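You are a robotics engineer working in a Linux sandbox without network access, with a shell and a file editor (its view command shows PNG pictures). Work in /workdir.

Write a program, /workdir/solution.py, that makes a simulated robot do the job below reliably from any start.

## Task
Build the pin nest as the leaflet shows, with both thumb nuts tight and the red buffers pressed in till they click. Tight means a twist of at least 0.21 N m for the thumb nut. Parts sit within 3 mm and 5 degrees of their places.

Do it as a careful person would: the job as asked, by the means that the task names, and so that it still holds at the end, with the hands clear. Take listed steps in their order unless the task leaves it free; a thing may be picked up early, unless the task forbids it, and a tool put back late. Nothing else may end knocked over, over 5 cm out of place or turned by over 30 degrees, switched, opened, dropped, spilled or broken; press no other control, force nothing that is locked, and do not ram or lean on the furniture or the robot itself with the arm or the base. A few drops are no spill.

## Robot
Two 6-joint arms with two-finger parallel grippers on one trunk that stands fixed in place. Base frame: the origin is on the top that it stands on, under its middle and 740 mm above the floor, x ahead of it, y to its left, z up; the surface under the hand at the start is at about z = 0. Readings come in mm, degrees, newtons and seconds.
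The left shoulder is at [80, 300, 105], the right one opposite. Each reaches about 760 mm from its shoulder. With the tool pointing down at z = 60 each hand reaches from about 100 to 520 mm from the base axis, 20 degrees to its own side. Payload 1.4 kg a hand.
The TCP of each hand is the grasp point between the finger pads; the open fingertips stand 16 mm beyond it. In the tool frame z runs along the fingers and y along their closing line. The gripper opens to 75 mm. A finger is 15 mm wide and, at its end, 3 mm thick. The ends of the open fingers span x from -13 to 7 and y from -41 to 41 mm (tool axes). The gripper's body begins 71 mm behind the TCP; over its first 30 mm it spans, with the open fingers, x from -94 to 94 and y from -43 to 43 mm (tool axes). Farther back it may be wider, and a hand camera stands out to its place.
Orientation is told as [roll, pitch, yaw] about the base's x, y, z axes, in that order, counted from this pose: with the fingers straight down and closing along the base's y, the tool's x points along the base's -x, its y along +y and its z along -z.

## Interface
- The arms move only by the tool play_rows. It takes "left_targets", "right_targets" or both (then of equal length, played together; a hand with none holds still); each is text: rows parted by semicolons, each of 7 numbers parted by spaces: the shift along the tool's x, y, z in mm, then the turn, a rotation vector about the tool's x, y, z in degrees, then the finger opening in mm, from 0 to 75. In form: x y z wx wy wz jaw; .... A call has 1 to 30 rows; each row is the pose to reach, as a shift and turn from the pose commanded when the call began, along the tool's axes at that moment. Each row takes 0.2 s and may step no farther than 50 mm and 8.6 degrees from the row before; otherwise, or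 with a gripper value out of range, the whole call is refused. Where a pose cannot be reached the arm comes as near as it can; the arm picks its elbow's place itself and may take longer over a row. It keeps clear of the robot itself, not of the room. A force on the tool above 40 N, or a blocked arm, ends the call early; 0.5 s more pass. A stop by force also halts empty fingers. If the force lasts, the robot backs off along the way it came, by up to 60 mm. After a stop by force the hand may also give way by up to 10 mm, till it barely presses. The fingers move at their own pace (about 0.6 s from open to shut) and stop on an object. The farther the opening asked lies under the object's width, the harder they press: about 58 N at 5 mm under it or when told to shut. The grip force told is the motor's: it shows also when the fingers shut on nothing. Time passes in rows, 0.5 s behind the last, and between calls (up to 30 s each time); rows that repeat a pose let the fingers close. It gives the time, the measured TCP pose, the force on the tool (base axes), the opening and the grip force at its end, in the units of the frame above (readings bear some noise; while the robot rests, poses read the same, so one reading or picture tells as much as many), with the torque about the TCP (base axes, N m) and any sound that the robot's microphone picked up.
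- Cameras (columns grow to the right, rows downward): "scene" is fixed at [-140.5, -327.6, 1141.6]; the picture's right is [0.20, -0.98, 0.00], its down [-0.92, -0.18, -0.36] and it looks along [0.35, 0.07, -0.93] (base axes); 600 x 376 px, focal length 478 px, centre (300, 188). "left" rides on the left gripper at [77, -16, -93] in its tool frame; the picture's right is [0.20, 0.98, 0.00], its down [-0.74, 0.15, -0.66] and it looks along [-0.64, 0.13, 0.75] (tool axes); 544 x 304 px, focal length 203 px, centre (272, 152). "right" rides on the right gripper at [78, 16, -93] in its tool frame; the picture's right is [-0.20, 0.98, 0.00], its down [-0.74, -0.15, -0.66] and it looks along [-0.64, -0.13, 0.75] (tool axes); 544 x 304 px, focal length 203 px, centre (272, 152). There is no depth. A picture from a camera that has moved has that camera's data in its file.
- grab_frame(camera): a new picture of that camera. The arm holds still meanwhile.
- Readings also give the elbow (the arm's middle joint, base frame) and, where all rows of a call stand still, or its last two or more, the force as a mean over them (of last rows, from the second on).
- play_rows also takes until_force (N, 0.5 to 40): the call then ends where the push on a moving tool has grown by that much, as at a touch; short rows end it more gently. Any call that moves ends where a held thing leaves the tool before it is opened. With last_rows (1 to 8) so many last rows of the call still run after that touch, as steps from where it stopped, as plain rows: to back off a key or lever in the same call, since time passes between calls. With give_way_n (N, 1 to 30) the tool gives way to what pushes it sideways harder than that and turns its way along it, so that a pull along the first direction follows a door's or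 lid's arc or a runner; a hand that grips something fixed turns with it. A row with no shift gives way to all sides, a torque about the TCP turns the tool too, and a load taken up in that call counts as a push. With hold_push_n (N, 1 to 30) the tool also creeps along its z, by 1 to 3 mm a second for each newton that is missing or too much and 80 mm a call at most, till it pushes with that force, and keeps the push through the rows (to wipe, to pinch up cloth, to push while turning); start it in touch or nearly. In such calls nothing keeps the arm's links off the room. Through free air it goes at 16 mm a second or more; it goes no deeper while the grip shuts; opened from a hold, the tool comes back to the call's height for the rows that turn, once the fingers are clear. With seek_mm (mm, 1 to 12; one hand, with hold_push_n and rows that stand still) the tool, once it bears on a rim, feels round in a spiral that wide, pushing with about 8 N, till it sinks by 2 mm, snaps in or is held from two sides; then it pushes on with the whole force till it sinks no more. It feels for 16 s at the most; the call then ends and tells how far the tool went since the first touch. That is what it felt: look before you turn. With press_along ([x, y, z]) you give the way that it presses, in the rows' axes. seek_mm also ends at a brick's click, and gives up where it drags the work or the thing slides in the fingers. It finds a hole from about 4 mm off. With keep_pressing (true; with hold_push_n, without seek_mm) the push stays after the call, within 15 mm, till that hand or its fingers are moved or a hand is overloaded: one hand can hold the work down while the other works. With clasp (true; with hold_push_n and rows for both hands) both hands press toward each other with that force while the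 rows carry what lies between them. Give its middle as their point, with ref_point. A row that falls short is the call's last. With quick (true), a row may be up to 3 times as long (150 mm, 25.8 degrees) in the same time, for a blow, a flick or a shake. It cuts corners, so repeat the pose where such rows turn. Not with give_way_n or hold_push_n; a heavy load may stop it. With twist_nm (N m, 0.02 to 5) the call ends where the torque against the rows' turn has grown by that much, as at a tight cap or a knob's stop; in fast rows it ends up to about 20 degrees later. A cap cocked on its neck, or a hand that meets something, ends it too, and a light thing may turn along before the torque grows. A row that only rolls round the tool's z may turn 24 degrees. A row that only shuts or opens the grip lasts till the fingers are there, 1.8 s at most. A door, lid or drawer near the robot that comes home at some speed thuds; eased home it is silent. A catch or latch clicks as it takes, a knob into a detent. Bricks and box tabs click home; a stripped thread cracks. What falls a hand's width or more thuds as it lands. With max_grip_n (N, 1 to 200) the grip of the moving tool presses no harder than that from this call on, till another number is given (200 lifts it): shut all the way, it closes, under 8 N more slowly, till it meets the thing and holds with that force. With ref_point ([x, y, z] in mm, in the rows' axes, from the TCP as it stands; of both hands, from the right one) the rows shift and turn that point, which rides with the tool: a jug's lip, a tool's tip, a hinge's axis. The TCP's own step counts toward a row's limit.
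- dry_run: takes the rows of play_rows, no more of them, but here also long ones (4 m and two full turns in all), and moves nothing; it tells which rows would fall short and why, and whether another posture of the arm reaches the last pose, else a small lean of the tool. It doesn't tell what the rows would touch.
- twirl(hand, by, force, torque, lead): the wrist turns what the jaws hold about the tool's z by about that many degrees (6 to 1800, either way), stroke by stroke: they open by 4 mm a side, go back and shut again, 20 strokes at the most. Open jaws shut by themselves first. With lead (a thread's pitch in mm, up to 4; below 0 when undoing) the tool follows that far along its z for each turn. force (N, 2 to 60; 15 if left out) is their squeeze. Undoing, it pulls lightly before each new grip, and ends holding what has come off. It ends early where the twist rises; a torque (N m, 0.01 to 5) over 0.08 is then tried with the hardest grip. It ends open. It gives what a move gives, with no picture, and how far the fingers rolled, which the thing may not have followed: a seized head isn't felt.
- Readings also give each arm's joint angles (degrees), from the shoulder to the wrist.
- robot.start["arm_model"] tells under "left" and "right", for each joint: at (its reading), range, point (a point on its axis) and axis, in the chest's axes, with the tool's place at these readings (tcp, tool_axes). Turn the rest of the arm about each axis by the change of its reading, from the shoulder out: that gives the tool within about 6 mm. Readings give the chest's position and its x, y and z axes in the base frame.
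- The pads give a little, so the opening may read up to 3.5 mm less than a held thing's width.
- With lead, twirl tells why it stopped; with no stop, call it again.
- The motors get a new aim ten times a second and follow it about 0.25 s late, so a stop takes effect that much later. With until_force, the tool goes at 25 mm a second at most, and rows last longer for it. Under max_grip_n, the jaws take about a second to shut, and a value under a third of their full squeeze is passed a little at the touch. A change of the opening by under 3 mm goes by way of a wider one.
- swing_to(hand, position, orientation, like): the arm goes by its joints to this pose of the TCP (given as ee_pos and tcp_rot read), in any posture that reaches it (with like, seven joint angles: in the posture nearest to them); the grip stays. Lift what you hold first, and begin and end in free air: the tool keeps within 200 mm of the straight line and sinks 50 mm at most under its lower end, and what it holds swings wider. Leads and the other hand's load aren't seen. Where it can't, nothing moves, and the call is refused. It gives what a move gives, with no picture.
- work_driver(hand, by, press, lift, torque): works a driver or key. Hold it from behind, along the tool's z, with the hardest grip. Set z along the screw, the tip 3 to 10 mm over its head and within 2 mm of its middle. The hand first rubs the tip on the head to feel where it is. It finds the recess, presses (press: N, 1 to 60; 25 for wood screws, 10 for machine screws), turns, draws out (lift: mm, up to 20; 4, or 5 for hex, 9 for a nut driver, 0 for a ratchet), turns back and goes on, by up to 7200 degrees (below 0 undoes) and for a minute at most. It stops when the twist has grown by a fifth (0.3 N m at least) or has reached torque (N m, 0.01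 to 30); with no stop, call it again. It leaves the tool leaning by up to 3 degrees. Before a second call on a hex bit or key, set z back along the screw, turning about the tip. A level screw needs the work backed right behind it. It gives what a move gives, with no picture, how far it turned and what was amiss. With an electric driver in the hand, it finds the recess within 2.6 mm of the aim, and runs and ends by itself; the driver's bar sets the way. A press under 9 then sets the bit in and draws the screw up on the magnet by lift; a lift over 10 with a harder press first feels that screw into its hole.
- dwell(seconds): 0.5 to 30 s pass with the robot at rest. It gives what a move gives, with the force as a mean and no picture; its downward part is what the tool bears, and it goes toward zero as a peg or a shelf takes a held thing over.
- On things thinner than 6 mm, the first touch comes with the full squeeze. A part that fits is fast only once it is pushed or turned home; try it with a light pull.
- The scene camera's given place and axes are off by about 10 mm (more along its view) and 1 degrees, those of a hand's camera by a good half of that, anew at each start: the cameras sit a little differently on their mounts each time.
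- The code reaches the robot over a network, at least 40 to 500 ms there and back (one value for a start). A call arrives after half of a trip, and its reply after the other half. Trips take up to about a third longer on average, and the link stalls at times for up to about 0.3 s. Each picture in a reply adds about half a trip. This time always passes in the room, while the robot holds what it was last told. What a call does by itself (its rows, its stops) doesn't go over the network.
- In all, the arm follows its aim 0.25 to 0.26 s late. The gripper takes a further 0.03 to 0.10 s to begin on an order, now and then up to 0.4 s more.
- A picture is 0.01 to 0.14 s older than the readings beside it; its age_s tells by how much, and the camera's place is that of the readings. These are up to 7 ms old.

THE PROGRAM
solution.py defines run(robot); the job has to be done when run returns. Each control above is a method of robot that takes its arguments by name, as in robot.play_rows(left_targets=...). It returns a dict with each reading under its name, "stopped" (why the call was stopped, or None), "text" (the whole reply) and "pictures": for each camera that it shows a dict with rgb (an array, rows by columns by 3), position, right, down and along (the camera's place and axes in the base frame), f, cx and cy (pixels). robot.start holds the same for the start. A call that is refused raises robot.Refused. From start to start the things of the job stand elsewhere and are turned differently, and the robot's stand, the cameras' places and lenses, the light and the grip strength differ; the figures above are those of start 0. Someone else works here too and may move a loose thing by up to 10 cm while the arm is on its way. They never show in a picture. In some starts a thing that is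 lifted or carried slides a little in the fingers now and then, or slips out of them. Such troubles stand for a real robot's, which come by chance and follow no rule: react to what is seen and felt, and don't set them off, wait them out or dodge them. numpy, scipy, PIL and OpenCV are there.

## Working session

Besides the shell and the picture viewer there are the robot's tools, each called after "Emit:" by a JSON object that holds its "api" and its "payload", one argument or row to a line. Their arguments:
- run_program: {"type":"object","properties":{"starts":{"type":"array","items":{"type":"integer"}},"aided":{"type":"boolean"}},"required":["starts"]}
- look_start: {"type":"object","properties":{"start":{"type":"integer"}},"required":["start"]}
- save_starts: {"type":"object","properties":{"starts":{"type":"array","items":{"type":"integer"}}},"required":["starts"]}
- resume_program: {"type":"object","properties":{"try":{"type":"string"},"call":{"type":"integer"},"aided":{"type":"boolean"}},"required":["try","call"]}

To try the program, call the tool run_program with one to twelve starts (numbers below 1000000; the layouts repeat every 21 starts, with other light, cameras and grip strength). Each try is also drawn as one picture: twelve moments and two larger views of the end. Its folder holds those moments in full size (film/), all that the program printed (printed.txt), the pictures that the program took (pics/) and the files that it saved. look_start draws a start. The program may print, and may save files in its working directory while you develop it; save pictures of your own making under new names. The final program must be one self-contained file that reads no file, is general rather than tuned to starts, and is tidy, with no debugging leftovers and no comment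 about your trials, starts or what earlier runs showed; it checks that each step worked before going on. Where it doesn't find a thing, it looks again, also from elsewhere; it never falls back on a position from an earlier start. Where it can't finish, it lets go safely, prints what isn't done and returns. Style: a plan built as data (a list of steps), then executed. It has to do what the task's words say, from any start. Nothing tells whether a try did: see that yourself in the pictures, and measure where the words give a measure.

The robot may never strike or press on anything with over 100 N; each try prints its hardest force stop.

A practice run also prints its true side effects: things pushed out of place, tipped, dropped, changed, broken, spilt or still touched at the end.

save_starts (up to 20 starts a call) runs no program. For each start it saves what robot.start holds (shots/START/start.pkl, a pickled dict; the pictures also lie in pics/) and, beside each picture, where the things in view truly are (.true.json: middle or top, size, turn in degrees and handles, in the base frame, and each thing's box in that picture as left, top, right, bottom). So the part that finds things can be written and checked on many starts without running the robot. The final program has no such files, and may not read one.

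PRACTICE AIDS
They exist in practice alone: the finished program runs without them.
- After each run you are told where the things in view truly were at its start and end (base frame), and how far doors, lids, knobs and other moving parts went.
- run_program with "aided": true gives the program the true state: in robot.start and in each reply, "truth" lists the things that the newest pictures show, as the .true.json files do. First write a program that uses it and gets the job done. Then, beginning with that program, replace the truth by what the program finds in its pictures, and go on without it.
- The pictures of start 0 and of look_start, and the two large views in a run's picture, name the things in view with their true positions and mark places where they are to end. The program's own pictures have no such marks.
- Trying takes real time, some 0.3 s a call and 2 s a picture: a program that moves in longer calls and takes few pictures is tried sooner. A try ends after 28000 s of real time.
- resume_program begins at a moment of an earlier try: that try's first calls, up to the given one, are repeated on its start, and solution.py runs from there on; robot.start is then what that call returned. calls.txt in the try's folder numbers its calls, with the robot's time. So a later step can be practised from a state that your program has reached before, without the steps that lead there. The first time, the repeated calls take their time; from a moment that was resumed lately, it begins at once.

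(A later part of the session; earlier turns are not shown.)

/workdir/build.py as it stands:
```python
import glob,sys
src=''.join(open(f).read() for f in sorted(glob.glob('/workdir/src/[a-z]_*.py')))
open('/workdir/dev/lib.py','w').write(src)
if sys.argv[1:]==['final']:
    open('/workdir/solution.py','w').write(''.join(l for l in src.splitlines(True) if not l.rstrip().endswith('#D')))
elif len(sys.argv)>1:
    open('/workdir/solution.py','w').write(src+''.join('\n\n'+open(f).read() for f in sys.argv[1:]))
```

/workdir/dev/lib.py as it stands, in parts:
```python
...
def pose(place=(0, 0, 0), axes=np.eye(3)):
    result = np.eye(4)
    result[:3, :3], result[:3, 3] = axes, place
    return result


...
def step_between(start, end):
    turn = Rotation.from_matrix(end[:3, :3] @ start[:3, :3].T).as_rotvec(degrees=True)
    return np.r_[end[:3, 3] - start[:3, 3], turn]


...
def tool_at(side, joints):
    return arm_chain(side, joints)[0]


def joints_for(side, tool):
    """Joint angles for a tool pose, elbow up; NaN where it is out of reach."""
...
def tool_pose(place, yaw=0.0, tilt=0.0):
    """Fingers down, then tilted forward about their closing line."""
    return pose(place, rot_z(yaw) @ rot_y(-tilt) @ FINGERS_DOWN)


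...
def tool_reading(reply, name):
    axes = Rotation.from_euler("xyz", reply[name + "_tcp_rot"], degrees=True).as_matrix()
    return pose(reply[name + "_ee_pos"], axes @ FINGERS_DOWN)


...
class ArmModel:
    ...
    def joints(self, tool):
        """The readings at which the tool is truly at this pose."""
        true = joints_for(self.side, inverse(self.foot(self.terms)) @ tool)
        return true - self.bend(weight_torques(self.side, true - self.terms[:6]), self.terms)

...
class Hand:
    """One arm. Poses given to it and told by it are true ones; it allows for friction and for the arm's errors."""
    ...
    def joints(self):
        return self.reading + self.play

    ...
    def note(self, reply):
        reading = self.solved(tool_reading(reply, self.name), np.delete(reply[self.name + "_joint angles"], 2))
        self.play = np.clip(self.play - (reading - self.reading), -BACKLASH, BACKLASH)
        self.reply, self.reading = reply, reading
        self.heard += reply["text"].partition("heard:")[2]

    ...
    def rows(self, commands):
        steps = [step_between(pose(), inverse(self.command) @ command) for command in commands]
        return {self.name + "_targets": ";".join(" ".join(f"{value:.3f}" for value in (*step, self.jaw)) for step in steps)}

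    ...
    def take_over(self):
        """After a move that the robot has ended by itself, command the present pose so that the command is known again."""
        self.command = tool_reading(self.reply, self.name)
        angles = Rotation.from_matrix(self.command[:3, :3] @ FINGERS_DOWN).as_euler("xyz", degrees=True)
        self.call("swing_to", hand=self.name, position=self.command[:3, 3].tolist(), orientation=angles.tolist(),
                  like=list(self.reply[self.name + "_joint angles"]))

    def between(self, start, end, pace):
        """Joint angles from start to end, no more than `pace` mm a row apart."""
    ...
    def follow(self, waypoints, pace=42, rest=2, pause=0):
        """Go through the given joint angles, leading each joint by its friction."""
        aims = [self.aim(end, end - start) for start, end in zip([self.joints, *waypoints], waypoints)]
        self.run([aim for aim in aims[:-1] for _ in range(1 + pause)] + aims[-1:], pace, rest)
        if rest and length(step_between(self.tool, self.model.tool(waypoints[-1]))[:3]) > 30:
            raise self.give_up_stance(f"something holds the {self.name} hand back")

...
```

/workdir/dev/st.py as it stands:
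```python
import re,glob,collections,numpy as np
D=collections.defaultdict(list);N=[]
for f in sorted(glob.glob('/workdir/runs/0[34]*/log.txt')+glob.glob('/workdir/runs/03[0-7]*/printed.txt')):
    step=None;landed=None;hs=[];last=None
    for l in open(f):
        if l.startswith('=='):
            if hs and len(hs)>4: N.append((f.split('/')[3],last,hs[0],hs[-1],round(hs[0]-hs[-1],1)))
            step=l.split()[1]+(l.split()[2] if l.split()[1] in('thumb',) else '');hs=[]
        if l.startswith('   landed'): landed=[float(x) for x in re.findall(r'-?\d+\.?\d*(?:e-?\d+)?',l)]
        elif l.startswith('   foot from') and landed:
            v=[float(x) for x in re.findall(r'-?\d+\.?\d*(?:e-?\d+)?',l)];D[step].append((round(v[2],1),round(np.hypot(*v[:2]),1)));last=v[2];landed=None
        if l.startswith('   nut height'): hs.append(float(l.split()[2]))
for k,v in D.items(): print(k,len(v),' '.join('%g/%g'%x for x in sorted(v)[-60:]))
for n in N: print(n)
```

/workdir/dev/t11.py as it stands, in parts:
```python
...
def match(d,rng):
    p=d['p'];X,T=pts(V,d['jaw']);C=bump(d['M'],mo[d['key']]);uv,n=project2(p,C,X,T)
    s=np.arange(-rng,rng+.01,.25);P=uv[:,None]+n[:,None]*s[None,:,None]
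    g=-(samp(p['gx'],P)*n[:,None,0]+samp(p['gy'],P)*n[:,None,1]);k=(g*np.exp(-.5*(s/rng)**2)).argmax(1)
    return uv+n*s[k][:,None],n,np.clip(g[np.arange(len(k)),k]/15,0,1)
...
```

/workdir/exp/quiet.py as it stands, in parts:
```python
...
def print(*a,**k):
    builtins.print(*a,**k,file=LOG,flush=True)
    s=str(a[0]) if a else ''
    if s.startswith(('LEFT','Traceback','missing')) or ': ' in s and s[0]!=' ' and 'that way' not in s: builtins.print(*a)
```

```bash
cd /workdir; cat src/f_scene.py; cat src/a_geometry.py
```

```text
# ---------------------------------------------------------------- what is known of the room

LEAFLET_SLOPE = 1.75


class Trouble(Exception):
    """A step did not work; `place` tells where to look, if that is not at the hand."""

    def __init__(self, text, place=None):
        super().__init__(text)
        self.place = place


class Stopped(Trouble):
    """The robot ended a move by itself."""


class Barred(Trouble):
    """The robot would not let a hand go where it was planned to; nothing has moved."""


def shape_of(kind):
    return KEEPER if kind == "keeper" else KINDS[kind].shape


class Scene:
    """The things on the table, and a height map of whatever else stands there."""

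    def __init__(self, models):
        self.models, self.things = models, robot_parts()
        self.base, self.fitted, self.last_seen, self.setbacks = None, {}, {}, 0
        self.clutter, self.surveyed, self.overlooked = np.zeros(FINE.shape), np.zeros(FINE.shape, bool), Counter()

    def named(self, *kinds):
        return [thing for thing in self.things if thing.kind in kinds]

    def loose(self, *kinds):
        return [thing for thing in self.named(*kinds) if thing not in self.fitted.values()]

    def place_of(self, seat):
        return self.base.pose @ pose((*seat.spot, seat.rest))

    def missing(self):
        """How many parts of each kind are not accounted for."""
        return Counter(seat.kind for seat in SEATS) - Counter(thing.kind for thing in self.things)

    def besides(self, *left_out):
        return [thing for thing in self.things if thing not in left_out]

    def calibrate(self, views):
        """Find the plates in the views and calibrate the arms on them; tells whether that worked."""
        plates, sightings = find_plates(views)
        if "base" not in plates or {sighting.view.model for sighting in sightings} != set(self.models):
            return False
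        for slack in (3, 1, 0):
            adjust(self.models, sightings)
            for view in views:
                view.camera = nudged(view.model.camera(view.joints), view.error)
            if slack:
                sightings = sightings_of(plates.values(), views, self.things, slack)
        self.base = base = plates["base"]
        self.things += plates.values()
        ways = [base.pose, base.pose @ pose(axes=rot_z(180))]
        base.pose = max(ways, key=lambda way: sum(fit_outline([s.view], BASE, way, s.view.doubt_at(base.place), (2, 2)).score
                                                  for s in sightings if s.thing is base))
        self.things += [Thing("stud", STUD, base.pose @ pose((*place, BASE.height))) for place in STUD_PLACES]
        if "keeper" in plates:
            self.things.append(Thing("plate rest", PLATE_REST, raised(plates["keeper"].pose, -KEEPER_REST)))
        adjust(self.models, sightings_of(plates.values(), views, self.things, 1))
        return True

    def forget(self, thing):
        self.things.remove(thing)
        self.fitted = {seat: other for seat, other in self.fitted.items() if other is not thing}
        self.last_seen[thing.kind] = thing.middle

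    def seen_again(self, thing, views):
        """The pose in which the views show a known thing, or None if they show that it has gone."""
        chosen, others = near_views(views, thing.place), self.besides(thing)
        chosen = [view for view in chosen if view.outline(thing.shape, thing.pose, others)[3] > 0.45]
        if len(chosen) < 2:
            return thing.pose
        fit = fit_outline(chosen, thing.shape, thing.pose, resting_doubt(thing.pose, 3), others=others)
        if thing.kind in KINDS:
            sureness = judge(chosen, KINDS[thing.kind], fit.pose, others)
        else:
            sureness = max(fit_outline([view], thing.shape, fit.pose, view.doubt_at(thing.place), (3, 2, 2), others).score
                           for view in chosen)
        print("   check", thing.kind, thing.middle, len(chosen), "%.2f" % sureness, step_between(thing.pose, fit.pose)[:3])  #D
        moved = length(step_between(thing.pose, fit.pose)[:2]) > 6
        easily_tipped = thing in self.loose("sleeve", "nut", "buffer")
        return None if sureness < 0.45 + 0.15 * (moved or easily_tipped) else fit.pose if moved else thing.pose

    def follow_base(self, views):
        """If the base has been pushed, take note of that for all that is on it."""
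        found = None if self.seen_again(self.base, views) is self.base.pose else find_plates(views)[0].get("base")
        if found and length(found.place - self.base.place) < 130:
            move = turned_like(found.pose, self.base.pose, 180) @ inverse(self.base.pose)
            for thing in (self.base, *self.named("stud"), *self.fitted.values()):
                thing.pose = move @ thing.pose

    def find_in_seats(self, views):
        """Look for missing parts in the holes and on the studs, where they may have fallen."""
        for seat, name in itertools.product(SEATS, KINDS):
            if name in self.missing() and shape_of(name) is shape_of(seat.kind) and seat not in self.fitted:
                places = [raised(self.place_of(seat), height) for height in np.arange(0, seat.caught - seat.rest + 1, 2.5)]
                scores = [judge(near_views(views, place[:3, 3]), KINDS[name], place, self.things) for place in places]
                if max(scores) > 0.6:
                    self.things.append(Thing(name, shape_of(name), places[np.argmax(scores)]))

    def note_seated(self):
        """Count the loose parts that sit in a seat of their kind as fitted."""
        for seat in SEATS:
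            for thing in self.loose(seat.kind):
                offset = into(self.place_of(seat), thing.place)
                slack = {NUT: 10, BUFFER: 7.5}.get(thing.shape, 2.8)
                if seat not in self.fitted and length(offset[:2]) < 2.5 and abs(offset[2]) < slack and lean_of(thing.pose) < 2.5:
                    self.fitted[seat] = thing

    def check_round(self, point, views):
        """Check the parts near a point that may have moved, and forget those that have gone."""
        for thing in self.loose(*KINDS, "keeper") + [self.fitted[seat] for seat in NUT_SEATS + BUFFER_SEATS if seat in self.fitted]:
            if not thing.fastened and length((thing.place - point)[:2]) < 220:
                if (place := self.seen_again(thing, views)) is None:
                    self.forget(thing)
                else:
                    thing.pose = place

    def add_found(self, things):
        """Take up new parts; the clutter must make room for them."""
        self.things += things
        for thing in things:
            self.clutter[thing.distance(FINE.points + thing.middle[2] * UP) < 20] = 0
        self.note_seated()

    def take_stock(self, views, region=True):
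        """Look for all that is missing; within the clutter only for what has never been found."""
        if "keeper" in self.missing():
            self.things += find_keeper(views, self.things)
        self.find_in_seats(views)
        self.add_found(find_parts(views, self.missing(), self.things, region & (self.clutter == 0)))
        if never_found := self.missing() & self.overlooked:
            self.add_found(find_parts(views, never_found, self.things, region & (self.clutter > 0)))
            self.overlooked &= self.missing()

    def share_in_clutter(self, thing):
        return np.mean(self.clutter[FINE.cells(out_of(thing.pose, thing.shape.skin))] > 0)

    def find_fallen(self, views):
        """Look for missing parts in any posture near where they were last seen."""
        for name, point in self.last_seen.items():
            if name in KINDS and name in self.missing():
                found = find_askew(views, name, point, self.things)
                self.add_found([thing for thing in found if self.share_in_clutter(thing) < 0.6][:1])

    def map_clutter(self, views):
        """Give a height to all that is neither table nor a known thing.

        What is small is taken as low and what is large as high; on the far side, that is a leaflet leaning back.
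        """
        foreign, count = fused(views, unlike_wood, 12)
        self.surveyed, self.overlooked = count > 0, self.missing()
        taken = (foreign > 0.75) & self.surveyed
        for thing in self.things:
            level = FINE.points + thing.middle[2] * UP * (thing.shape.height < 100) + UP
            taken &= thing.distance(level) > 14
        taken = cv2.morphologyEx(taken.astype(np.uint8), cv2.MORPH_OPEN, np.ones((4, 4), np.uint8))
        taken = cv2.morphologyEx(taken, cv2.MORPH_CLOSE, np.ones((9, 9), np.uint8))
        depth = cv2.distanceTransform(taken, cv2.DIST_L2, 5) * FINE.cell
        labels = cv2.connectedComponents(taken)[1]
        large = np.isin(labels, labels[depth > 62])
        boards = np.maximum.accumulate(large & (FINE.points[..., 0] > 420))
        heights = np.where(large, np.clip(2.9 * depth - 18, 0, 130), 30.0 * taken)
        heights[boards] = (LEAFLET_SLOPE * FINE.cell * np.cumsum(boards, 0))[boards]
        self.clutter = cv2.dilate(heights, np.ones((4, 4), np.uint8))

    def clearance(self, points, ignore=()):
        """The least distance of the points from the things and the clutter, up to 25 mm."""
        heights = self.clutter[FINE.cells(points)]
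        least = np.min(np.where(heights > 0, points[:, 2] - heights, 25), initial=25)
        low, high = points.min(0), points.max(0)
        for thing in self.besides(*ignore):
            middle, span = thing.middle, thing.shape.reach + 25
            if np.all(middle > low - span) and np.all(middle < high + span):
                near = points[np.abs(points - middle).max(1) < span]
                least = np.min(thing.distance(near), initial=least)
        return float(least)

    def free_spots(self, radius, ignore=()):
        """Places on the table with bare wood all round them."""
        spots = np.array(list(itertools.product(range(130, 440, 25), range(-650, 651, 25), [0.0])))
        patch = table_shifts(radius, 12) + 5 * UP
        return [spot for spot in spots if self.surveyed[FINE.cells(spot + patch)].all() and self.clearance(spot + patch, ignore) > 8]
"""Build the pin nest: seven pins, two sleeves, the keeper, two thumb nuts and two buffers.

Lengths are in mm and angles in degrees. A pose is a 4x4 matrix; a step is six numbers,
a shift and a rotation vector, both along the base axes.
"""
import itertools
import re
from collections import Counter, namedtuple
from contextlib import suppress
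from functools import cache, cached_property

import cv2
import numpy as np
from scipy.sparse.csgraph import shortest_path
from scipy.spatial.transform import Rotation

DEG = np.pi / 180
UP = np.array([0.0, 0.0, 1.0])


# ---------------------------------------------------------------- poses

def rot_x(angle):
    c, s = np.cos(angle * DEG), np.sin(angle * DEG)
    return np.array([[1, 0, 0], [0, c, -s], [0, s, c]])


def rot_y(angle):
    c, s = np.cos(angle * DEG), np.sin(angle * DEG)
    return np.array([[c, 0, s], [0, 1, 0], [-s, 0, c]])


def rot_z(angle):
    c, s = np.cos(angle * DEG), np.sin(angle * DEG)
    return np.array([[c, -s, 0], [s, c, 0], [0, 0, 1]])


def rot_vector(vector):
    return cv2.Rodrigues(np.asarray(vector, float) * DEG)[0]


def pose(place=(0, 0, 0), axes=np.eye(3)):
    result = np.eye(4)
    result[:3, :3], result[:3, 3] = axes, place
    return result


def inverse(frame):
    return pose(-frame[:3, 3] @ frame[:3, :3], frame[:3, :3].T)


def out_of(frame, points):
    return np.asarray(points) @ frame[:3, :3].T + frame[:3, 3]


def into(frame, points):
    return (points - frame[:3, 3]) @ frame[:3, :3]


def nudged(frame, step):
    return pose(frame[:3, 3] + step[:3], rot_vector(step[3:]) @ frame[:3, :3])


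def raised(frame, height):
    return pose(frame[:3, 3] + height * UP, frame[:3, :3])


def step_between(start, end):
    turn = Rotation.from_matrix(end[:3, :3] @ start[:3, :3].T).as_rotvec(degrees=True)
    return np.r_[end[:3, 3] - start[:3, 3], turn]


def lever(arm):
    """Matrix that turns a step of a body into the step of a point of it at `arm`."""
    x, y, z = arm * DEG
    result = np.eye(6)
    result[:3, 3:] = [[0, z, -y], [-z, 0, x], [y, -x, 0]]
    return result


def spread(*deviations):
    return np.diag(np.square(np.array(deviations, float)))


def length(vectors):
    return np.sqrt(np.einsum("...k,...k", vectors, vectors))


def unit(vectors):
    return vectors / (length(vectors)[..., None] + 1e-9)


def heading(vector):
    return np.arctan2(vector[1], vector[0]) / DEG


def lean_of(frame):
    return np.arccos(np.clip(frame[2, 2], -1, 1)) / DEG


# ---------------------------------------------------------------- arm kinematics

SIDES = {"left": 1, "right": -1}
JOINT_MIN = np.array([-148.0, -88, 2, -88, 2, -118])
JOINT_MAX = np.array([173.0, 118, 175, 88, 178, 118])
FINGERS_DOWN = np.diag([-1.0, 1, -1])
UPPER_ARM, FOREARM, WRIST_LINK = 264.0, np.array([245.0, 0, 60]), 74.0
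WRIST_TO_TCP = np.array([-44, 0, -166.3])


def arm_foot(side):
    return np.array([60.0, 300 * side, 105])


def arm_chain(side, joints):
    """Tool pose, and the shoulder, elbow and two wrist points."""
    axes = rot_z(-side * joints[0])
    shoulder = arm_foot(side) + 20 * axes[:, 0]
    axes = axes @ rot_y(joints[1])
    elbow = shoulder + UPPER_ARM * axes[:, 2]
    axes = axes @ rot_y(joints[2] - 90)
    wrist = elbow + axes @ FOREARM
    axes = axes @ rot_y(joints[3] - 90)
    knuckle = wrist - WRIST_LINK * axes[:, 2]
    axes = axes @ rot_x(side * (joints[4] - 90)) @ rot_z(side * joints[5])
    return pose(knuckle + axes @ WRIST_TO_TCP, axes @ FINGERS_DOWN), np.array([shoulder, elbow, wrist, knuckle])


def tool_at(side, joints):
    return arm_chain(side, joints)[0]


def joints_for(side, tool):
    """Joint angles for a tool pose, elbow up; NaN where it is out of reach."""
    axes = tool[:3, :3] @ FINGERS_DOWN
    knuckle = tool[:3, 3] - axes @ WRIST_TO_TCP - arm_foot(side)
    swing = heading(knuckle)
    local = rot_z(-swing) @ axes
    sway = np.arcsin(np.clip(-local[1, 2], -1, 1)) / DEG
    pitch = np.arctan2(local[0, 2], local[2, 2])
    roll = np.arctan2(local[1, 0], local[1, 1]) / DEG
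    out = np.hypot(knuckle[0], knuckle[1]) - 20 + WRIST_LINK * np.sin(pitch)
    up = knuckle[2] + WRIST_LINK * np.cos(pitch)
    forearm = length(FOREARM)
    cosine = (out ** 2 + up ** 2 - UPPER_ARM ** 2 - forearm ** 2) / (2 * UPPER_ARM * forearm)
    if abs(cosine) > 0.97:
        return np.full(6, np.nan)
    bend = np.arccos(cosine)
    shoulder = (np.arctan2(out, up) - np.arctan2(forearm * np.sin(bend), UPPER_ARM + forearm * cosine)) / DEG
    elbow = (bend + np.arctan2(FOREARM[2], FOREARM[0])) / DEG
    return np.array([-side * swing, shoulder, elbow, pitch / DEG + 180 - shoulder - elbow, 90 + side * sway, side * roll])


def joint_room(joints):
    """How far the tightest joint is from its limit."""
    return float(np.nan_to_num(np.minimum(joints - JOINT_MIN, JOINT_MAX - joints), nan=-99).min())


def weight_torques(side, joints):
    """Rough torque of the arm's own weight on each joint, in N m."""
    tool, (shoulder, elbow, wrist, knuckle) = arm_chain(side, joints)
    centres = np.array([(shoulder + elbow) / 2, (elbow + wrist) / 2, knuckle, knuckle + 70 * tool[:3, 2]])
    weights = np.array([12.7, 9.8, 8.3, 7.4]) / 1000
    ahead = rot_z(-side * joints[0])[:, 0]
    pitches = [weights[k:] @ (centres[k:] - pivot) @ ahead for k, pivot in enumerate((shoulder, elbow, wrist))]
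    sway = weights[3] * 70 * np.sin((90 - joints[4]) * DEG)
    return np.array([0, *pitches, sway, 0])


def tool_pose(place, yaw=0.0, tilt=0.0):
    """Fingers down, then tilted forward about their closing line."""
    return pose(place, rot_z(yaw) @ rot_y(-tilt) @ FINGERS_DOWN)


def yaw_of(tool):
    return heading(tool[:3, 1]) - 90


def tool_reading(reply, name):
    axes = Rotation.from_euler("xyz", reply[name + "_tcp_rot"], degrees=True).as_matrix()
    return pose(reply[name + "_ee_pos"], axes @ FINGERS_DOWN)


def camera_reading(frame):
    u, _, v = np.linalg.svd(np.array([frame["right"], frame["down"], frame["along"]]).T)
    return pose(frame["position"], u @ v)
```

```bash
cd /workdir; ls runs | tail -20; grep -rhoE "(short by|out of reach)[^\"]{0,200}" runs/04*/calls.txt runs/03*/calls.txt 2>/dev/null | head -10; head -c 1500 runs/041_start148/calls.txt; grep -rl "short by" runs --include=*.txt | head; grep -rn "short by" dev exp --include=*.py | head
```

```text
036_start82
036_start83
037_start94
037_start96
037_start98
037_start99
038_start111
039_start115
039_start117
039_start120
039_start127
039_start128
039_start129
040_start16
041_start130
041_start134
041_start136
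041_start138
041_start148
041_start149
1 3.3 s play_rows
2 6.6 s play_rows
3 11.6 s play_rows
4 12.0 s grab_frame
5 14.8 s play_rows
6 15.2 s grab_frame
7 17.9 s play_rows
8 18.3 s grab_frame
9 21.0 s play_rows
10 21.4 s grab_frame
11 23.9 s play_rows
12 24.3 s grab_frame
13 28.6 s play_rows
14 29.0 s grab_frame
15 32.1 s play_rows
16 32.5 s grab_frame
17 35.6 s play_rows
18 36.0 s grab_frame
19 40.2 s play_rows
20 40.6 s grab_frame
21 43.3 s play_rows
22 43.8 s grab_frame
23 46.5 s play_rows
24 46.9 s grab_frame
25 49.6 s play_rows
26 50.1 s grab_frame
27 56.8 s play_rows
28 61.9 s play_rows
29 62.2 s grab_frame
30 65.0 s play_rows
31 65.4 s grab_frame
32 68.1 s play_rows
33 68.6 s grab_frame
34 71.4 s play_rows
35 71.8 s grab_frame
36 74.4 s play_rows
37 74.8 s grab_frame
38 79.1 s play_rows
39 79.5 s grab_frame
40 82.7 s play_rows
41 83.1 s grab_frame
42 86.3 s play_rows
43 86.7 s grab_frame
44 90.8 s play_rows
45 91.3 s grab_frame
46 94.0 s play_rows
47 94.4 s grab_frame
48 97.1 s play_rows
49 97.5 s grab_frame
50 100.2 s play_rows
51 100.7 s grab_frame
52 107.7 s play_rows
53 135.4 s dry_run
54 140.6 s play_rows
55 141.0 s grab_frame
56 143.3 s play_rows
57 145.3 s play_rows
58 145.7 s grab_frame
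59 147.7 s play_rows
60 149.2 s play_rows
61 151.5 s play_rows
62 153.0 s play_rows
63 154.5 s play_rows
64 156.2 s play_rows
65 157.5 s play_rows
66 157.9 s grab_frame
67 160.0 s dry_run
68 162.3 s play_rows
69 163.5 s swing_to
70 165.1 s play_rows
71 166.6 s play_rows
72 167.1 s dry_run
73 168.8 s play_rows
74 170.runs/008_start16/printed.txt
runs/040_start16/printed.txt
runs/041_start134/log.txt
runs/041_start130/log.txt
runs/041_start149/log.txt
runs/031_start16/printed.txt
runs/041_start136/log.txt
runs/041_start148/log.txt
runs/041_start138/log.txt
runs/004_start7/printed.txt
dev/t3.py:13:    if R[k][3]>20 or mast[k]: print(int(mast[k]),R[k][0],TS[k][:3,3].round(),'r',length((TS[k][:3,3]-arm_foot(1))[:2]).round(),R[k][2].round(),'gap',R[k][3],re.search(r'short by \S+ mm',R[k][5])[0])
dev/q1.py:4:    m=re.search(r'short: row ([\d, ]+) \(row \d+: ([^;(]*).*?short by ([\d.]+)',text)
```

```bash
cd /workdir; cat runs/040_start16/printed.txt | cut -c1-700 | head -40; grep -h "short by" runs/041_start148/log.txt | cut -c1-250 | head -5; ls -t exp | head -5; cat exp/$(ls -t exp | head -1)
```

```text
7 left hand would fall short: row 4, 5, 6, 7 (row 4: joint 4 at its end (1 is at the shoulder); short by 76.0 mm and 198.0 degrees; no clear posture reaches the last pose from here; it does with the tool turned by [14.0, 24.0, -10.0] degrees about the base axes)
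5 left hand would fall short: row 4, 5 (row 4: the arm would meet the robot's body; short by 20.0 mm and 6.0 degrees; no clear posture reaches the last pose from here; it does with the tool turned by [-13.0, 8.0, 0.0] degrees about the base axes)
9 right hand would fall short: row 8, 9 (row 8: joint 4 at its end (1 is at the shoulder); short by 123.0 mm and 249.0 degrees; no clear posture reaches the last pose from here; it does with the tool turned by [-13.0, 1.0, 8.0] degrees about the base axes)
43 14.144731283187866
{'stopped': None, 'text': "time: 14.3\nleft_ee_pos: [148.2, 246.8, 57.9]\nleft_tcp_rot: [0.1, 1.3, -0.2]\nleft_force: [2.3, 0.4, 2.5]\nleft_mean force: [1.39, 0.52, 2.47]\nleft_ft_torque: [0.04, 0.06, -0.08]\nleft_gripper_width: 74.9\nleft_gripper_force: 0.0\nleft_joint angles: [21.5, -27.3, 0.0, 140.7, 67.7, 89.6, 21.3]\nleft_elbow: [-33.8, 336.9, 339.9]\nright_ee_pos: [157.7, -514.2, 197.9]\nright_tcp_rot: [-0.1, -18.1, -64.9]\nright_force: [1.4, -2.5, 3.5]\nright_mean force: [1.38, -3.18, 3.27]\nright_ft_torque: [0.04, 0.04, 0.05]\nright_gripper_width: 74.9\nright_gripper_force: 0.0\nright_joint angles: [-65.5, -12.6, 0.0, 98.5, 76.0, 90.0, -0.5]\nright_elbow: [43.9, -266.0, 363.2]\nleft 
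   dry run 14 left hand would fall short: row 11, 12, 13, 14 (row 11: joint 4 at its end (1 is at the shoulder); short by 19.0 mm and 313.0 degrees; another posture
   dry run 11 left hand would fall short: row 9 (row 9: joint 6 at its end (1 is at the shoulder); short by 44.0 mm and 224.0 degrees; another posture of the arm re
quiet.py
dbg.py
e17.py
e16.py
e15.py
import builtins
LOG=open('log.txt','a')
def print(*a,**k):
    builtins.print(*a,**k,file=LOG,flush=True)
    s=str(a[0]) if a else ''
    if s.startswith(('LEFT','Traceback','missing')) or ': ' in s and s[0]!=' ' and 'that way' not in s: builtins.print(*a)
```

```bash
cd /workdir; tail -n +5 runs/040_start16/printed.txt | grep -oE "'text': \"[^\"]*\"" | sed 's/\\n/\n/g' | grep -vE "^(left|right)_|^chest" | head -40; cat exp/e17.py
```

```text
'text': "time: 14.3
left joints allow a turn about the tool's z of: [10.0, -10.0]
def run(robot):
    hands=[Hand(robot,n) for n in SIDES];P=PARKED+[-45,0,0,0,0,0]
    for h in hands: h.follow([np.array([h.joints[0], -5, 90, 78, 90, 0]), P], rest=0)
    sc=Scene([h.model for h in hands]);out=[];t0=time.time();shown=0
    for p in ((145,248,37),(151,289,37),(70,379,57)):
        p=np.array(p,float)
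        for h in hands:
            for tilt in (0,20,35,50,65,-20,-35,-50,-65,-80):
                for yaw in range(0,360,30):
                    t=tool_pose(p,yaw,tilt)@pose((0,0,-6));j=joints_for(h.side,t);up=joints_for(h.side,raised(t,45))
                    if min(joint_room(j),joint_room(up))<2: continue
                    pts=h.points(j,45);gap=sc.clearance(pts)
                    if gap<0 or pts[:,2].min()<0: continue
                    c=cruising(up);c[0]=min(c[0],60);way=[h.joints,c,up,j]
                    path=[q for a,b in zip(way,way[1:]) for q in np.linspace(a,b,int(np.abs(b-a).max()/25)+2)[1:]]
                    rows=';'.join(' '.join('%.2f'%v for v in (*step_between(pose(),inverse(h.command)@tool_at(h.side,q)),45)) for q in path)
                    try: a=robot.dry_run(**{h.name+'_targets':rows})
                    except robot.Refused as e: a={'text':'REFUSED '+str(e)}
                    out.append((p,h.side,tilt,yaw,j,gap,len(path),a['text']))
                    if 'short' in a['text'] and shown<3 and len(out)%7==0: shown+=1;print(len(path),a['text'][:700])
    pickle.dump(out,open('probe.pkl','wb'));print(len(out),time.time()-t0)
    h=hands[0];t=tool_pose((150,248,60),0,0);j=joints_for(1,t)
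    h.follow([cruising(j),joints_for(1,raised(t,80))]);h.follow([j]);print({k:v for k,v in h.reply.items() if k not in('truth','pictures') and 'right' not in k})
```

```bash
cd /workdir; tail -n +5 runs/040_start16/printed.txt | sed 's/\\n/\n/g' | grep -vE "^(left|right)_|^chest" | cut -c1-500 | head -40; grep -h -B1 -A1 "short by" runs/008_start16/printed.txt runs/031_start16/printed.txt runs/004_start7/printed.txt | cut -c1-300 | head -20
```

```text
{'stopped': None, 'text': "time: 14.3
left joints allow a turn about the tool's z of: [10.0, -10.0]
stopped in row 10 (right hand): the force on the tool changed by as much as was asked; the commanded pose now lies on the row's line, as far along as the tool got
right hand would fall short: row 1 (row 1: joint 2 at its end (1 is at the shoulder); short by 381.0 mm and 0.0 degrees; no clear posture reaches the last pose from here)
dwell [241.8, -298.5, 15.5] [-0.6 -0.5  1. ]
--
stopped in row 5 (right hand): the force on the tool changed by as much as was asked; the commanded pose now lies on the row's line, as far along as the tool got
right hand would fall short: row 1 (row 1: joint 2 at its end (1 is at the shoulder); short by 381.0 mm and 0.0 degrees; no clear posture reaches the last pose from here)
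dwell [241.9, -298.5, 15.6] [-0.6 -0.8  0.6]
--
stopped in row 6 (right hand): the force on the tool changed by as much as was asked; the commanded pose now lies on the row's line, as far along as the tool got
right hand would fall short: row 1 (row 1: joint 2 at its end (1 is at the shoulder); short by 381.0 mm and 0.0 degrees; no clear posture reaches the last pose from here)
dwell [241.3, -298.7, 15.3] [-1.7 -0.6  0.7]
--
110 -54 20 [ 54. -50. 152.  58.  90.  -0.] left hand would fall short: row 1 (row 1: the arm would meet the robot's body; short by 102.0 mm and 21.0 degrees; no clear posture reaches the last pose from here) ['stopped', 'text', 'left hand would fall short', 'truth', 'pictures']
130 -54 20 [ 54. -44. 150.  54.  90.   0.] left hand would fall short: row 1 (row 1: the arm would meet the robot's body; short by 90.0 mm and 19.0 degrees; no clear posture reaches the last pose from here; it does with the tool turned by [29.0, -4.0, 7.0] degrees about the base axes) ['stopped', 't
90 -54 0 [ 54. -30. 145.  65.  90.   0.] left hand would fall short: row 1 (row 1: the arm would meet the robot's body; short by 87.0 mm and 16.0 degrees; no clear posture reaches the last pose from here) ['stopped', 'text', 'left hand would fall short', 'truth', 'pictures']
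110 -54 0 [ 54. -25. 143.  62.  90.   0.] left hand would fall short: row 1 (row 1: the arm would meet the robot's body; short by 75.0 mm and 14.0 degrees; no clear posture reaches the last pose from here; it does with the tool turned by [30.0, -5.0, 0.0] degrees about the base axes) ['stopped', 'te
130 -54 0 [ 54. -20. 140.  60.  90.   0.] left hand would fall short: row 1 (row 1: the arm would meet the robot's body; short by 58.0 mm and 11.0 degrees; no clear posture reaches the last pose from here; it does with the tool turned by [12.0, 9.0, 0.0] degrees about the base axes) ['stopped', 'tex
110 -144 0 [ 76. -35. 147.  67.  90. -68.] left hand would fall short: row 1 (row 1: the arm would meet the robot's body; short by 43.0 mm and 21.0 degrees; no clear posture reaches the last pose from here) ['stopped', 'text', 'left hand would fall short', 'truth', 'pictures']
90 -144 0 [ 80. -40. 149.  71.  90. -64.] left hand would fall short: row 1 (row 1: the arm would meet the robot's body; short by 64.0 mm and 30.0 degrees; no clear posture reaches the last pose from here) ['stopped', 'text', 'left hand would fall short', 'truth', 'pictures']
250 -54 0 [ 54.   8. 115.  57.  90.   0.] every row is in reach ['stopped', 'text', 'every row is in reach', 'truth', 'pictures']
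```

```bash
cd /workdir; tail -n +5 runs/040_start16/printed.txt | cut -c700-2500; grep -rhE "out of reach" runs/*/printed.txt runs/*/log.txt | cut -c1-300 | head
```

```text
 joints allow a turn about the tool's z of: [10.0, -10.0]\nchest position: [0.0, -0.0, 105.1]\nchest axes: [[1.0, 0.0, 0.0], [0.0, 1.0, 0.0], [0.0, 0.0, 1.0]]", 'time': 14.3, 'left_ee_pos': [148.2, 246.8, 57.9], 'left_tcp_rot': [0.1, 1.3, -0.2], 'left_force': [2.3, 0.4, 2.5], 'left_mean force': [1.39, 0.52, 2.47], 'left_ft_torque': [0.04, 0.06, -0.08], 'left_gripper_width': 74.9, 'left_gripper_force': 0.0, 'left_joint angles': [21.5, -27.3, 0.0, 140.7, 67.7, 89.6, 21.3], 'left_elbow': [-33.8, 336.9, 339.9], "left joints allow a turn about the tool's z of": [10.0, -10.0], 'chest position': [0.0, -0.0, 105.1], 'chest axes': [[1.0, 0.0, 0.0], [0.0, 1.0, 0.0], [0.0, 0.0, 1.0]]}
```

```bash
cd /workdir; grep -rhiE "short|reach" runs/*/printed.txt runs/*/log.txt | grep -v "would fall short\|every row is in reach\|in sight and in reach" | cut -c1-400 | sort | uniq -c | sort -rn | head -20; grep -rn "out of reach" --include=*.txt --include=*.md --include=*.py . | grep -v "^./src\|solution.py" | cut -c1-300 | head
```

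```text
./dev/src_038/a_geometry.py:133:    """Joint angles for a tool pose, elbow up; NaN where it is out of reach."""
./dev/src_038/h_planning.py:87:    """How awkward a tool pose and the way up from it are; infinite if they are out of reach or blocked.
./dev/src_029/a_geometry.py:132:    """Joint angles for a tool pose, elbow up; NaN where it is out of reach."""
./dev/src_029/h_planning.py:72:    """How awkward a tool pose and the way up from it are; infinite if they are out of reach or blocked."""
./dev/src_034/a_geometry.py:133:    """Joint angles for a tool pose, elbow up; NaN where it is out of reach."""
./dev/src_034/h_planning.py:82:    """How awkward a tool pose and the way up from it are; infinite if they are out of reach or blocked.
./dev/lib.py:134:    """Joint angles for a tool pose, elbow up; NaN where it is out of reach."""
./dev/lib.py:1540:    """How awkward a tool pose and the way up from it are; infinite if they are out of reach or blocked.
./dev/src_032/a_geometry.py:133:    """Joint angles for a tool pose, elbow up; NaN where it is out of reach."""
./dev/src_032/h_planning.py:73:    """How awkward a tool pose and the way up from it are; infinite if they are out of reach or blocked.
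```

```bash
cd /workdir; grep -rn -iE "short by|out of reach|fell short|falls short" . --include=* -I -l | grep -v "^./dev/src_\|^./src" | head -30; ls runs/041_start148 | grep -v "^t[0-9]\|^c[0-9]" | head -40
```

```text
./solution.py
./dev/t3.py
./dev/q1.py
./dev/lib.py
./runs/037_start98/solution.py
./runs/036_start78/solution.py
./runs/008_start16/solution.py
./runs/008_start16/printed.txt
./runs/033_start1/solution.py
./runs/036_start80/solution.py
./runs/013_start16/solution.py
./runs/040_start16/solution.py
./runs/040_start16/printed.txt
./runs/038_start111/solution.py
./runs/010_start16/solution.py
./runs/022_start5/solution.py
./runs/025_start1/solution.py
./runs/032_start16/solution.py
./runs/036_start83/solution.py
./runs/011_start16/solution.py
./runs/035_start74/solution.py
./runs/039_start117/solution.py
./runs/034_start42/solution.py
./runs/037_start99/solution.py
./runs/028_start1/solution.py
./runs/030_start16/solution.py
./runs/026_start1/solution.py
./runs/021_start5/solution.py
./runs/041_start134/log.txt
./runs/041_start134/solution.py
calls.txt
d0083_search.pkl
d0083_search.views
d0179_search.pkl
d0179_search.views
d0209_search.pkl
d0209_search.views
d0266_search.pkl
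d0266_search.views
d0640_search.pkl
d0640_search.views
film
film.png
log.txt
pics
printed.txt
s0.pkl
solution.py
x0069.pkl
x0142.pkl
x0144.pkl
x0154.pkl
x0195.pkl
x0256.pkl
x0626.pkl
x0669.pkl
x0670.pkl
x0671.pkl
x0672.pkl
x0673.pkl
x0674.pkl
x0675.pkl
x0676.pkl
x0677.pkl
```

```bash
cd /workdir; cat > exp/e18.py <<'E'
def odd(r): return [l for l in r['text'].split('\n') if not re.match(r'(left|right)_|time|chest',l)]
def run(robot):
    h=Hand(robot,'left');h.follow([np.array([h.joints[0], -5, 90, 78, 90, 0])])
    def raw(js):
        tools=[tool_at(1,j) for j in js]
        for k in range(0,len(tools),30):
            r=robot.play_rows(**h.rows(tools[k:k+30]));h.note(r);h.command=tools[k:k+30][-1]
            print(odd(r),r['stopped'],[k for k in r if not re.match(r'(left|right)_|time|chest',k)]);print('  miss',step_between(tool_reading(r,'left'),h.command))
    # far out of reach
    t=h.command
    tools=[pose(t[:3,3]+[30*k,0,10*k],t[:3,:3]) for k in range(1,16)]
    r=robot.play_rows(**h.rows(tools));h.note(r);h.command=tools[-1];print(odd(r),r['stopped'],list(r));print('  miss',step_between(tool_reading(r,'left'),h.command))
    h.take_over();print(odd(h.reply));print('  miss',step_between(tool_reading(h.reply,'left'),h.command))
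    h.follow([np.array([0, -5, 90, 78, 90, 0.])])
    j=joints_for(1,tool_pose((120,300,130),0,0));print(j)
    raw(h.between(h.joints,j,30))
    j=joints_for(1,tool_pose((100,300,100),0,0));print(j)
    try: h.take_over()
    except Trouble as t: print(t)
    raw(h.between(h.joints,j,10))
    try: h.take_over()
    except Trouble as t: print(t)
    print(odd(h.reply));print('  miss',step_between(tool_reading(h.reply,'left'),h.command))
    h.follow([np.array([0, -5, 90, 78, 90, 0.])])
    for roll in (110,116,119,122,126):
        raw(h.between(h.joints,np.array([0, -5, 90, 78, 90, roll]),30))
E
python3 build.py exp/dbg.py exp/e18.py
```

```text
(no output)
```

Emit:
{"api": "run_program", "payload": {
  "starts": [16],
  "aided": true
}}

```text
start 16: the program ran to its end; ended at 19 s after 14 calls; force stops 0; side effects: none; picture: runs/042_start16/film.png
truly, at the start (base frame, mm): brass datum pin middle [102.0, 24.0, 35.0], turned 104.0 degrees; steel nest pin middle [441.0, 91.0, 35.0], turned -100.0 degrees; steel nest pin middle [126.0, 210.0, 35.0], turned -50.0 degrees; steel nest pin middle [166.0, 20.0, 35.0], turned -60.0 degrees; steel nest pin middle [426.0, 255.0, 35.0], turned 145.0 degrees; steel nest pin middle [300.0, 329.0, 35.0], turned -12.0 degrees; steel nest pin middle [440.0, 191.0, 16.0], turned 80.0 degrees; keeper plate middle [399.0, -312.0, 20.0], turned -85.0 degrees; spacer sleeve middle [133.0, -120.0, 6.0], turned 61.0 degrees; thumb nut middle [446.0, -95.0, 8.0], turned -89.0 degrees; push-in buffer middle [276.0, -200.0, 15.0], turned 177.0 degrees; thumb nut middle [439.0, -150.0, 8.0], turned 90.0 degrees; push-in buffer middle [142.0, -425.0, 15.0], turned 15.0 degrees; plate rest middle [399.0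, -312.0, 8.0], turned -85.0 degrees; red light module middle [350.0, 415.0, 15.0], turned -90.0 degrees; pin holder middle [300.0, 210.0, 9.0], turned -90.0 degrees
truly, at the end (base frame, mm): brass datum pin middle [102.0, 24.0, 35.0], turned 104.0 degrees; steel nest pin middle [441.0, 91.0, 35.0], turned -100.0 degrees; steel nest pin middle [126.0, 210.0, 35.0], turned -50.0 degrees; steel nest pin middle [166.0, 20.0, 35.0], turned -60.0 degrees; steel nest pin middle [426.0, 255.0, 35.0], turned 145.0 degrees; steel nest pin middle [300.0, 329.0, 35.0], turned -12.0 degrees; steel nest pin middle [440.0, 191.0, 16.0], turned 80.0 degrees; keeper plate middle [399.0, -312.0, 20.0], turned -85.0 degrees; spacer sleeve middle [133.0, -120.0, 6.0], turned 61.0 degrees; thumb nut middle [446.0, -95.0, 8.0], turned -89.0 degrees; push-in buffer middle [276.0, -200.0, 15.0], turned 177.0 degrees; thumb nut middle [439.0, -150.0, 8.0], turned 90.0 degrees; push-in buffer middle [142.0, -425.0, 15.0], turned 15.0 degrees; plate rest middle [399.0, -312.0, 8.0], turned -85.0 degrees; buffer holder middle [245.0, -385.0, 8.0], turned -90.0 degrees; pin holder middle [300.0, 210.0, 9.0], turned -90.0 degrees
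, 'right_gripper_width', 'right_gripper_force', 'right_joint angles', 'right_elbow', "left joints allow a turn about the tool's z of", 'chest position', 'chest axes', 'truth', 'pictures']
  miss [355.22   3.13 119.29   0.45   0.92  -0.21]
[]
  miss [ 1.5   0.4  -0.3   0.09 -0.3   0.03]
[ -0.   -37.79 128.57  89.23  90.     0.  ]
['left hand out of reach, approached as far as the arm can: row 8 (row 8: joint 4 at its end (1 is at the shoulder); short by 23.0 mm and 2.0 degrees)', "left joints allow a turn about the tool's z of: [20.0, -20.0]"] None ['stopped', 'text', 'left hand out of reach, approached as far as the arm can', "left joints allow a turn about the tool's z of", 'truth', 'pictures']
  miss [-25.5    1.5  -12.3    0.3    3.    -0.09]
[ -0.   -44.19 137.44  86.75  90.     0.  ]
["left hand out of reach, approached as far as the arm can: row 3 (row 3: the arm would meet the robot's body; short by 7.0 mm and 0.0 degrees)", "left joints allow a turn about the tool's z of: [0.0, -10.0]"] None ['stopped', 'text', 'left hand out of reach, approached as far as the arm can', "left joints allow a turn about the tool's z of", 'truth', 'pictures']
  miss [-33.     1.6  -31.6    0.3    2.8   -0.09]
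[]
  miss [ 0.1  0.1  0.1  0.  -0.1  0. ]
["left joints allow a turn about the tool's z of: [240.0, 0.0]"] None ['stopped', 'text', "left joints allow a turn about the tool's z of", 'truth', 'pictures']
  miss [ 0.28 -0.85  3.92 -0.98 -0.67  2.12]
["left joints allow a turn about the tool's z of: [240.0, 0.0]"] None ['stopped', 'text', "left joints allow a turn about the tool's z of", 'truth', 'pictures']
  miss [-0.47 -0.85  3.56 -0.77 -0.64  1.24]
["left joints allow a turn about the tool's z of: [250.0, 0.0]"] None ['stopped', 'text', "left joints allow a turn about the tool's z of", 'truth', 'pictures']
  miss [-0.01 -0.88  3.76 -0.72 -0.67  1.96]
["left joints allow a turn about the tool's z of: [250.0, 0.0]"] None ['stopped', 'text', "left joints allow a turn about the tool's z of", 'truth', 'pictures']
  miss [ 1.58 -0.01  4.24 -1.49 -0.63  4.34]
['left hand out of reach, approached as far as the arm can: row 2 (row 2: joint 6 at its end (1 is at the shoulder); short by 3.0 mm and 4.0 degrees)', "left joints allow a turn about the tool's z of: [250.0, 0.0]"] None ['stopped', 'text', 'left hand out of reach, approached as far as the arm can', "left joints allow a turn about the tool's z of", 'truth', 'pictures']
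  miss [ 3.52 -1.2   4.78 -2.64 -0.65  7.67]
```

```bash
cd /workdir; cp -r src dev/src_041; grep -n "Seat\|SEAT" src/b_shapes.py src/e_finding.py src/c_vision.py src/d_calibration.py; sed -n 120,170p src/b_shapes.py; python3 dev/st.py | tail -70
```

```text
src/b_shapes.py:104:Seat = namedtuple("Seat", "kind spot entry caught rest")
src/b_shapes.py:105:PIN_SEATS = [Seat("steel pin" if any(spot) else "brass pin", spot, 18, 15.5, 6) for spot in PIN_PLACES]
src/b_shapes.py:106:SLEEVE_SEATS = [Seat("sleeve", spot, 48, 45.5, 18) for spot in STUD_PLACES]
src/b_shapes.py:107:KEEPER_SEAT = Seat("keeper", (0.0, 0.0), 62, 34, 30)
src/b_shapes.py:108:NUT_SEATS = [Seat("nut", spot, 48, 46.8, 38) for spot in STUD_PLACES]
src/b_shapes.py:109:BUFFER_SEATS = [Seat("buffer", spot, 18, 15.5, 8) for spot in BUFFER_PLACES]
src/b_shapes.py:110:SEATS = [*PIN_SEATS, *SLEEVE_SEATS, KEEPER_SEAT, *NUT_SEATS, *BUFFER_SEATS]
NUT = Turned([(6, 0), (6, 4.6), (13.7, 4.6), (13.7, 14.3)], [(13.7, 4.6), (13.7, 14.3), (3.8, 14.3)])
BUFFER = Turned([(4.1, 0), (4.1, 11), (9.1, 11), (7.8, 27.8)], [(4.1, 0), (9.1, 11), (7.8, 27.8)])

PLATE_REST = Plate(chamfered(40, 55, 1), [], 15)
MOUNTING_PLATE = Plate(chamfered(37, 101, 3), [], 20)
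ARM_FOOT = Turned([(48, 0), (48, 150)], [(48, 0)])
MAST = Turned([(54, 0), (54, 70), (45, 70), (45, 400)], [(54, 0)])

# The outline of the right hand's fingers as its camera sees them: corners for shut jaws, and the edges between them.
FINGER_CORNERS = np.array([
    [6.7, -2.6, 14.4], [6.5, -7.6, -12.3], [5.9, -23.6, -48.5], [4.9, -24.8, -68.0], [5.3, -0.4, 15.4],
    [-7.0, 0.0, 13.2], [-52.8, -2.9, -38.0], [5.9, 2.5, 15.3], [6.5, 7.1, -12.5], [6.1, 24.8, -54.2],
    [6.4, 24.6, -62.0], [-30.0, 24.1, -62.3], [6.1, 0.0, 14.7], [-4.5, -0.8, 15.3], [-53.3, 2.2, -37.6]])
FINGER_EDGES = [(0, 1), (1, 2), (2, 3), (5, 4), (6, 5), (8, 7), (9, 8), (10, 9), (11, 10), (13, 14)]


def finger_corners(side, jaw):
    corners = FINGER_CORNERS + np.outer([-1] * 7 + [1] * 8, [0, jaw / 2, 0])
    return corners * [1, -side, 1]


class Fingers:
    """The finger outline as a shape; its edges all run with the dark side on the same hand."""
    reach = 0

    def __init__(self, side, jaw):
        corners = finger_corners(side, jaw)
        pairs = [pair[::-side] for pair in FINGER_EDGES]
        self.outline = np.vstack([line_points(*np.linspace(corners[a], corners[b], 11)[[1, -2]], 2) for a, b in pairs])

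    def edges(self, eye):
        return self.outline


class Thing:
    """Something in the room: what it is, its shape and where it is believed to be."""

    def __init__(self, kind, shape, place):
        self.kind, self.shape, self.pose = kind, shape, place
        self.misses, self.fastened = 0, False

    @property
    def place(self):
        return self.pose[:3, 3]

    @property
    def middle(self):
        return out_of(self.pose, [0, 0, self.shape.height / 2])

    def distance(self, points):
        return self.shape.distance(into(self.pose, points))
brass 22 -13.2/0.7 -12.6/0.5 -12.4/0 -11.7/0.7 -11.5/0.6 -11.2/0.4 -10.9/0.7 -10.9/1 -10.8/0.2 -10.8/0.8 -10.6/0.2 -10.6/0.4 -10.5/0.7 -10.3/0.6 -9.2/0.2 -8.3/0.4 -7.7/0.7 -6.4/0.5 -5.8/0.8 6.5/10.2 7.2/9.3 64.5/3.9
steel 125 -9.6/0.6 -9.6/0.9 -9.6/0.9 -9.6/1 -9.6/1.1 -9.6/1.3 -9.6/1.3 -9.5/0.7 -9.5/0.8 -9.5/0.9 -9.5/0.9 -9.4/0.6 -9.4/0.6 -9.2/0.5 -9.1/0.4 -9.1/0.7 -9.1/0.9 -9.1/0.9 -9/0.5 -8.9/1.5 -8.9/1.6 -8.8/0.3 -8.8/1.2 -8.8/1.2 -8.5/0.3 -8.5/1.1 -8.5/2.5 -8.4/0.9 -8.3/1.1 -8.2/0.7 -8/0.8 -8/1.4 -7.9/0.5 -7.5/0.3 -7.5/0.6 -7.2/0.5 -7.1/2.3 -7/0.4 -6.5/0.8 -6.4/0.5 -5.7/1.4 -5/0.8 -4.9/0.7 -4.1/3.4 -3.8/3.9 -3.2/1.3 -3/0.4 -1.2/0.4 -0.4/1.2 -0.2/0.7 -0.1/0.8 0.5/2.8 0.5/4.3 0.6/2.4 0.8/3.8 1.3/3.2 1.4/4.3 65.6/3 65.6/4.8 65.8/4.1
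thumbnut 35 -3.7/1.3 -3.7/1.6 -3.3/1.3 -3.2/0.9 -3.2/2.2 -2.9/1 -2.6/0.6 -2.5/0.4 -2.5/0.9 -2.5/1 -2.4/0.7 -2.4/0.8 -2.3/1.1 -2.2/0.6 -2/0.5 -1.9/0.2 -1.7/0.4 -1.7/0.7 -1.7/1 -1.6/0.9 -1.4/0.5 -1.3/0.5 -1.3/0.8 -1.2/0.6 -1.2/0.9 -1.2/1.3 -0.7/0.9 -0.6/1 -0.5/1.1 -0.4/1.3 0.1/1.4 0.2/1.2 0.2/1.2 0.2/1.5 1.3/4.9
buffer 35 -12.8/2.1 -11.1/2.2 -10.7/0.7 -10.7/1 -10.1/0.9 -10.1/1.7 -9.8/1 -9.8/1.1 -9.7/0.8 -9.7/1.1 -9.7/1.4 -9.4/1 -9.2/1.3 -9.1/1.6 -9/0.7 -8.6/0.6 -8.6/1.3 -8/0.4 -7.2/0.4 -7.2/0.7 -5.6/0.7 -4.9/0.3 -4/0.7 -2.3/0.8 -1.6/1.1 -1.2/1.5 -1/3 -0.9/3 -0.6/1.8 -0.6/2.2 -0.4/2.3 0/2.9 1.3/2.7 40.5/45.6 62.3/3.4
sleeve 30 -16.2/0.8 -14.1/0.4 -14/0.8 -13.2/0.9 -13.2/0.9 -12.8/0 -12.8/0.2 -12.7/0.6 -12.7/0.6 -12.6/0.2 -12.6/0.6 -12.3/0.2 -12.3/0.2 -12.3/1.1 -12.3/1.3 -12.2/0.4 -12.2/1 -11.9/0.5 -11.7/1 -11.3/1 -11.3/1.2 -11/1 -10.9/0.4 -10.8/0.8 -10/0.6 -9.9/1 -3.9/1.4 -1.9/2.3 -1.5/1.6 -1.4/1.1
('033_start1', -2.17, 8.34, 1.69, 6.7)
('033_start1', -2.42, 7.72, 0.74, 7.0)
('034_start42', -2.62, 7.9, 1.0, 6.9)
('034_start42', -1.69, 8.23, 0.82, 7.4)
('034_start47', -2.55, 6.6, 1.34, 5.3)
('034_start47', -3.66, 7.82, 0.38, 7.4)
('037_start98', -2.36, 8.4, 0.43, 8.0)
('037_start98', -1.3, 8.31, 1.01, 7.3)
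('038_start111', -1.73, 8.26, 1.02, 7.2)
('038_start111', -3.23, 6.24, 1.05, 5.2)
('039_start120', -2.48, 8.13, 1.18, 7.0)
('039_start120', -1.64, 7.94, 0.9, 7.0)
('039_start127', -2.93, 7.96, 1.3, 6.7)
('039_start127', -2.03, 7.61, 1.07, 6.5)
('039_start129', -3.74, 8.07, 1.03, 7.0)
('039_start129', -3.28, 7.78, -0.03, 7.8)
('041_start130', -1.23, 7.53, 1.48, 6.1)
('041_start130', -3.24, 7.7, 0.68, 7.0)
('041_start134', -2.48, 8.18, 1.36, 6.8)
('041_start134', -1.94, 8.14, 0.85, 7.3)
('041_start136', -1.41, 8.73, 2.06, 6.7)
('041_start136', -1.41, 1.47, 1.87, -0.4)
('041_start136', -1.34, 8.14, 0.98, 7.2)
('041_start149', -2.31, 9.09, 1.47, 7.6)
('041_start149', -1.7, 8.44, 0.49, 7.9)
```

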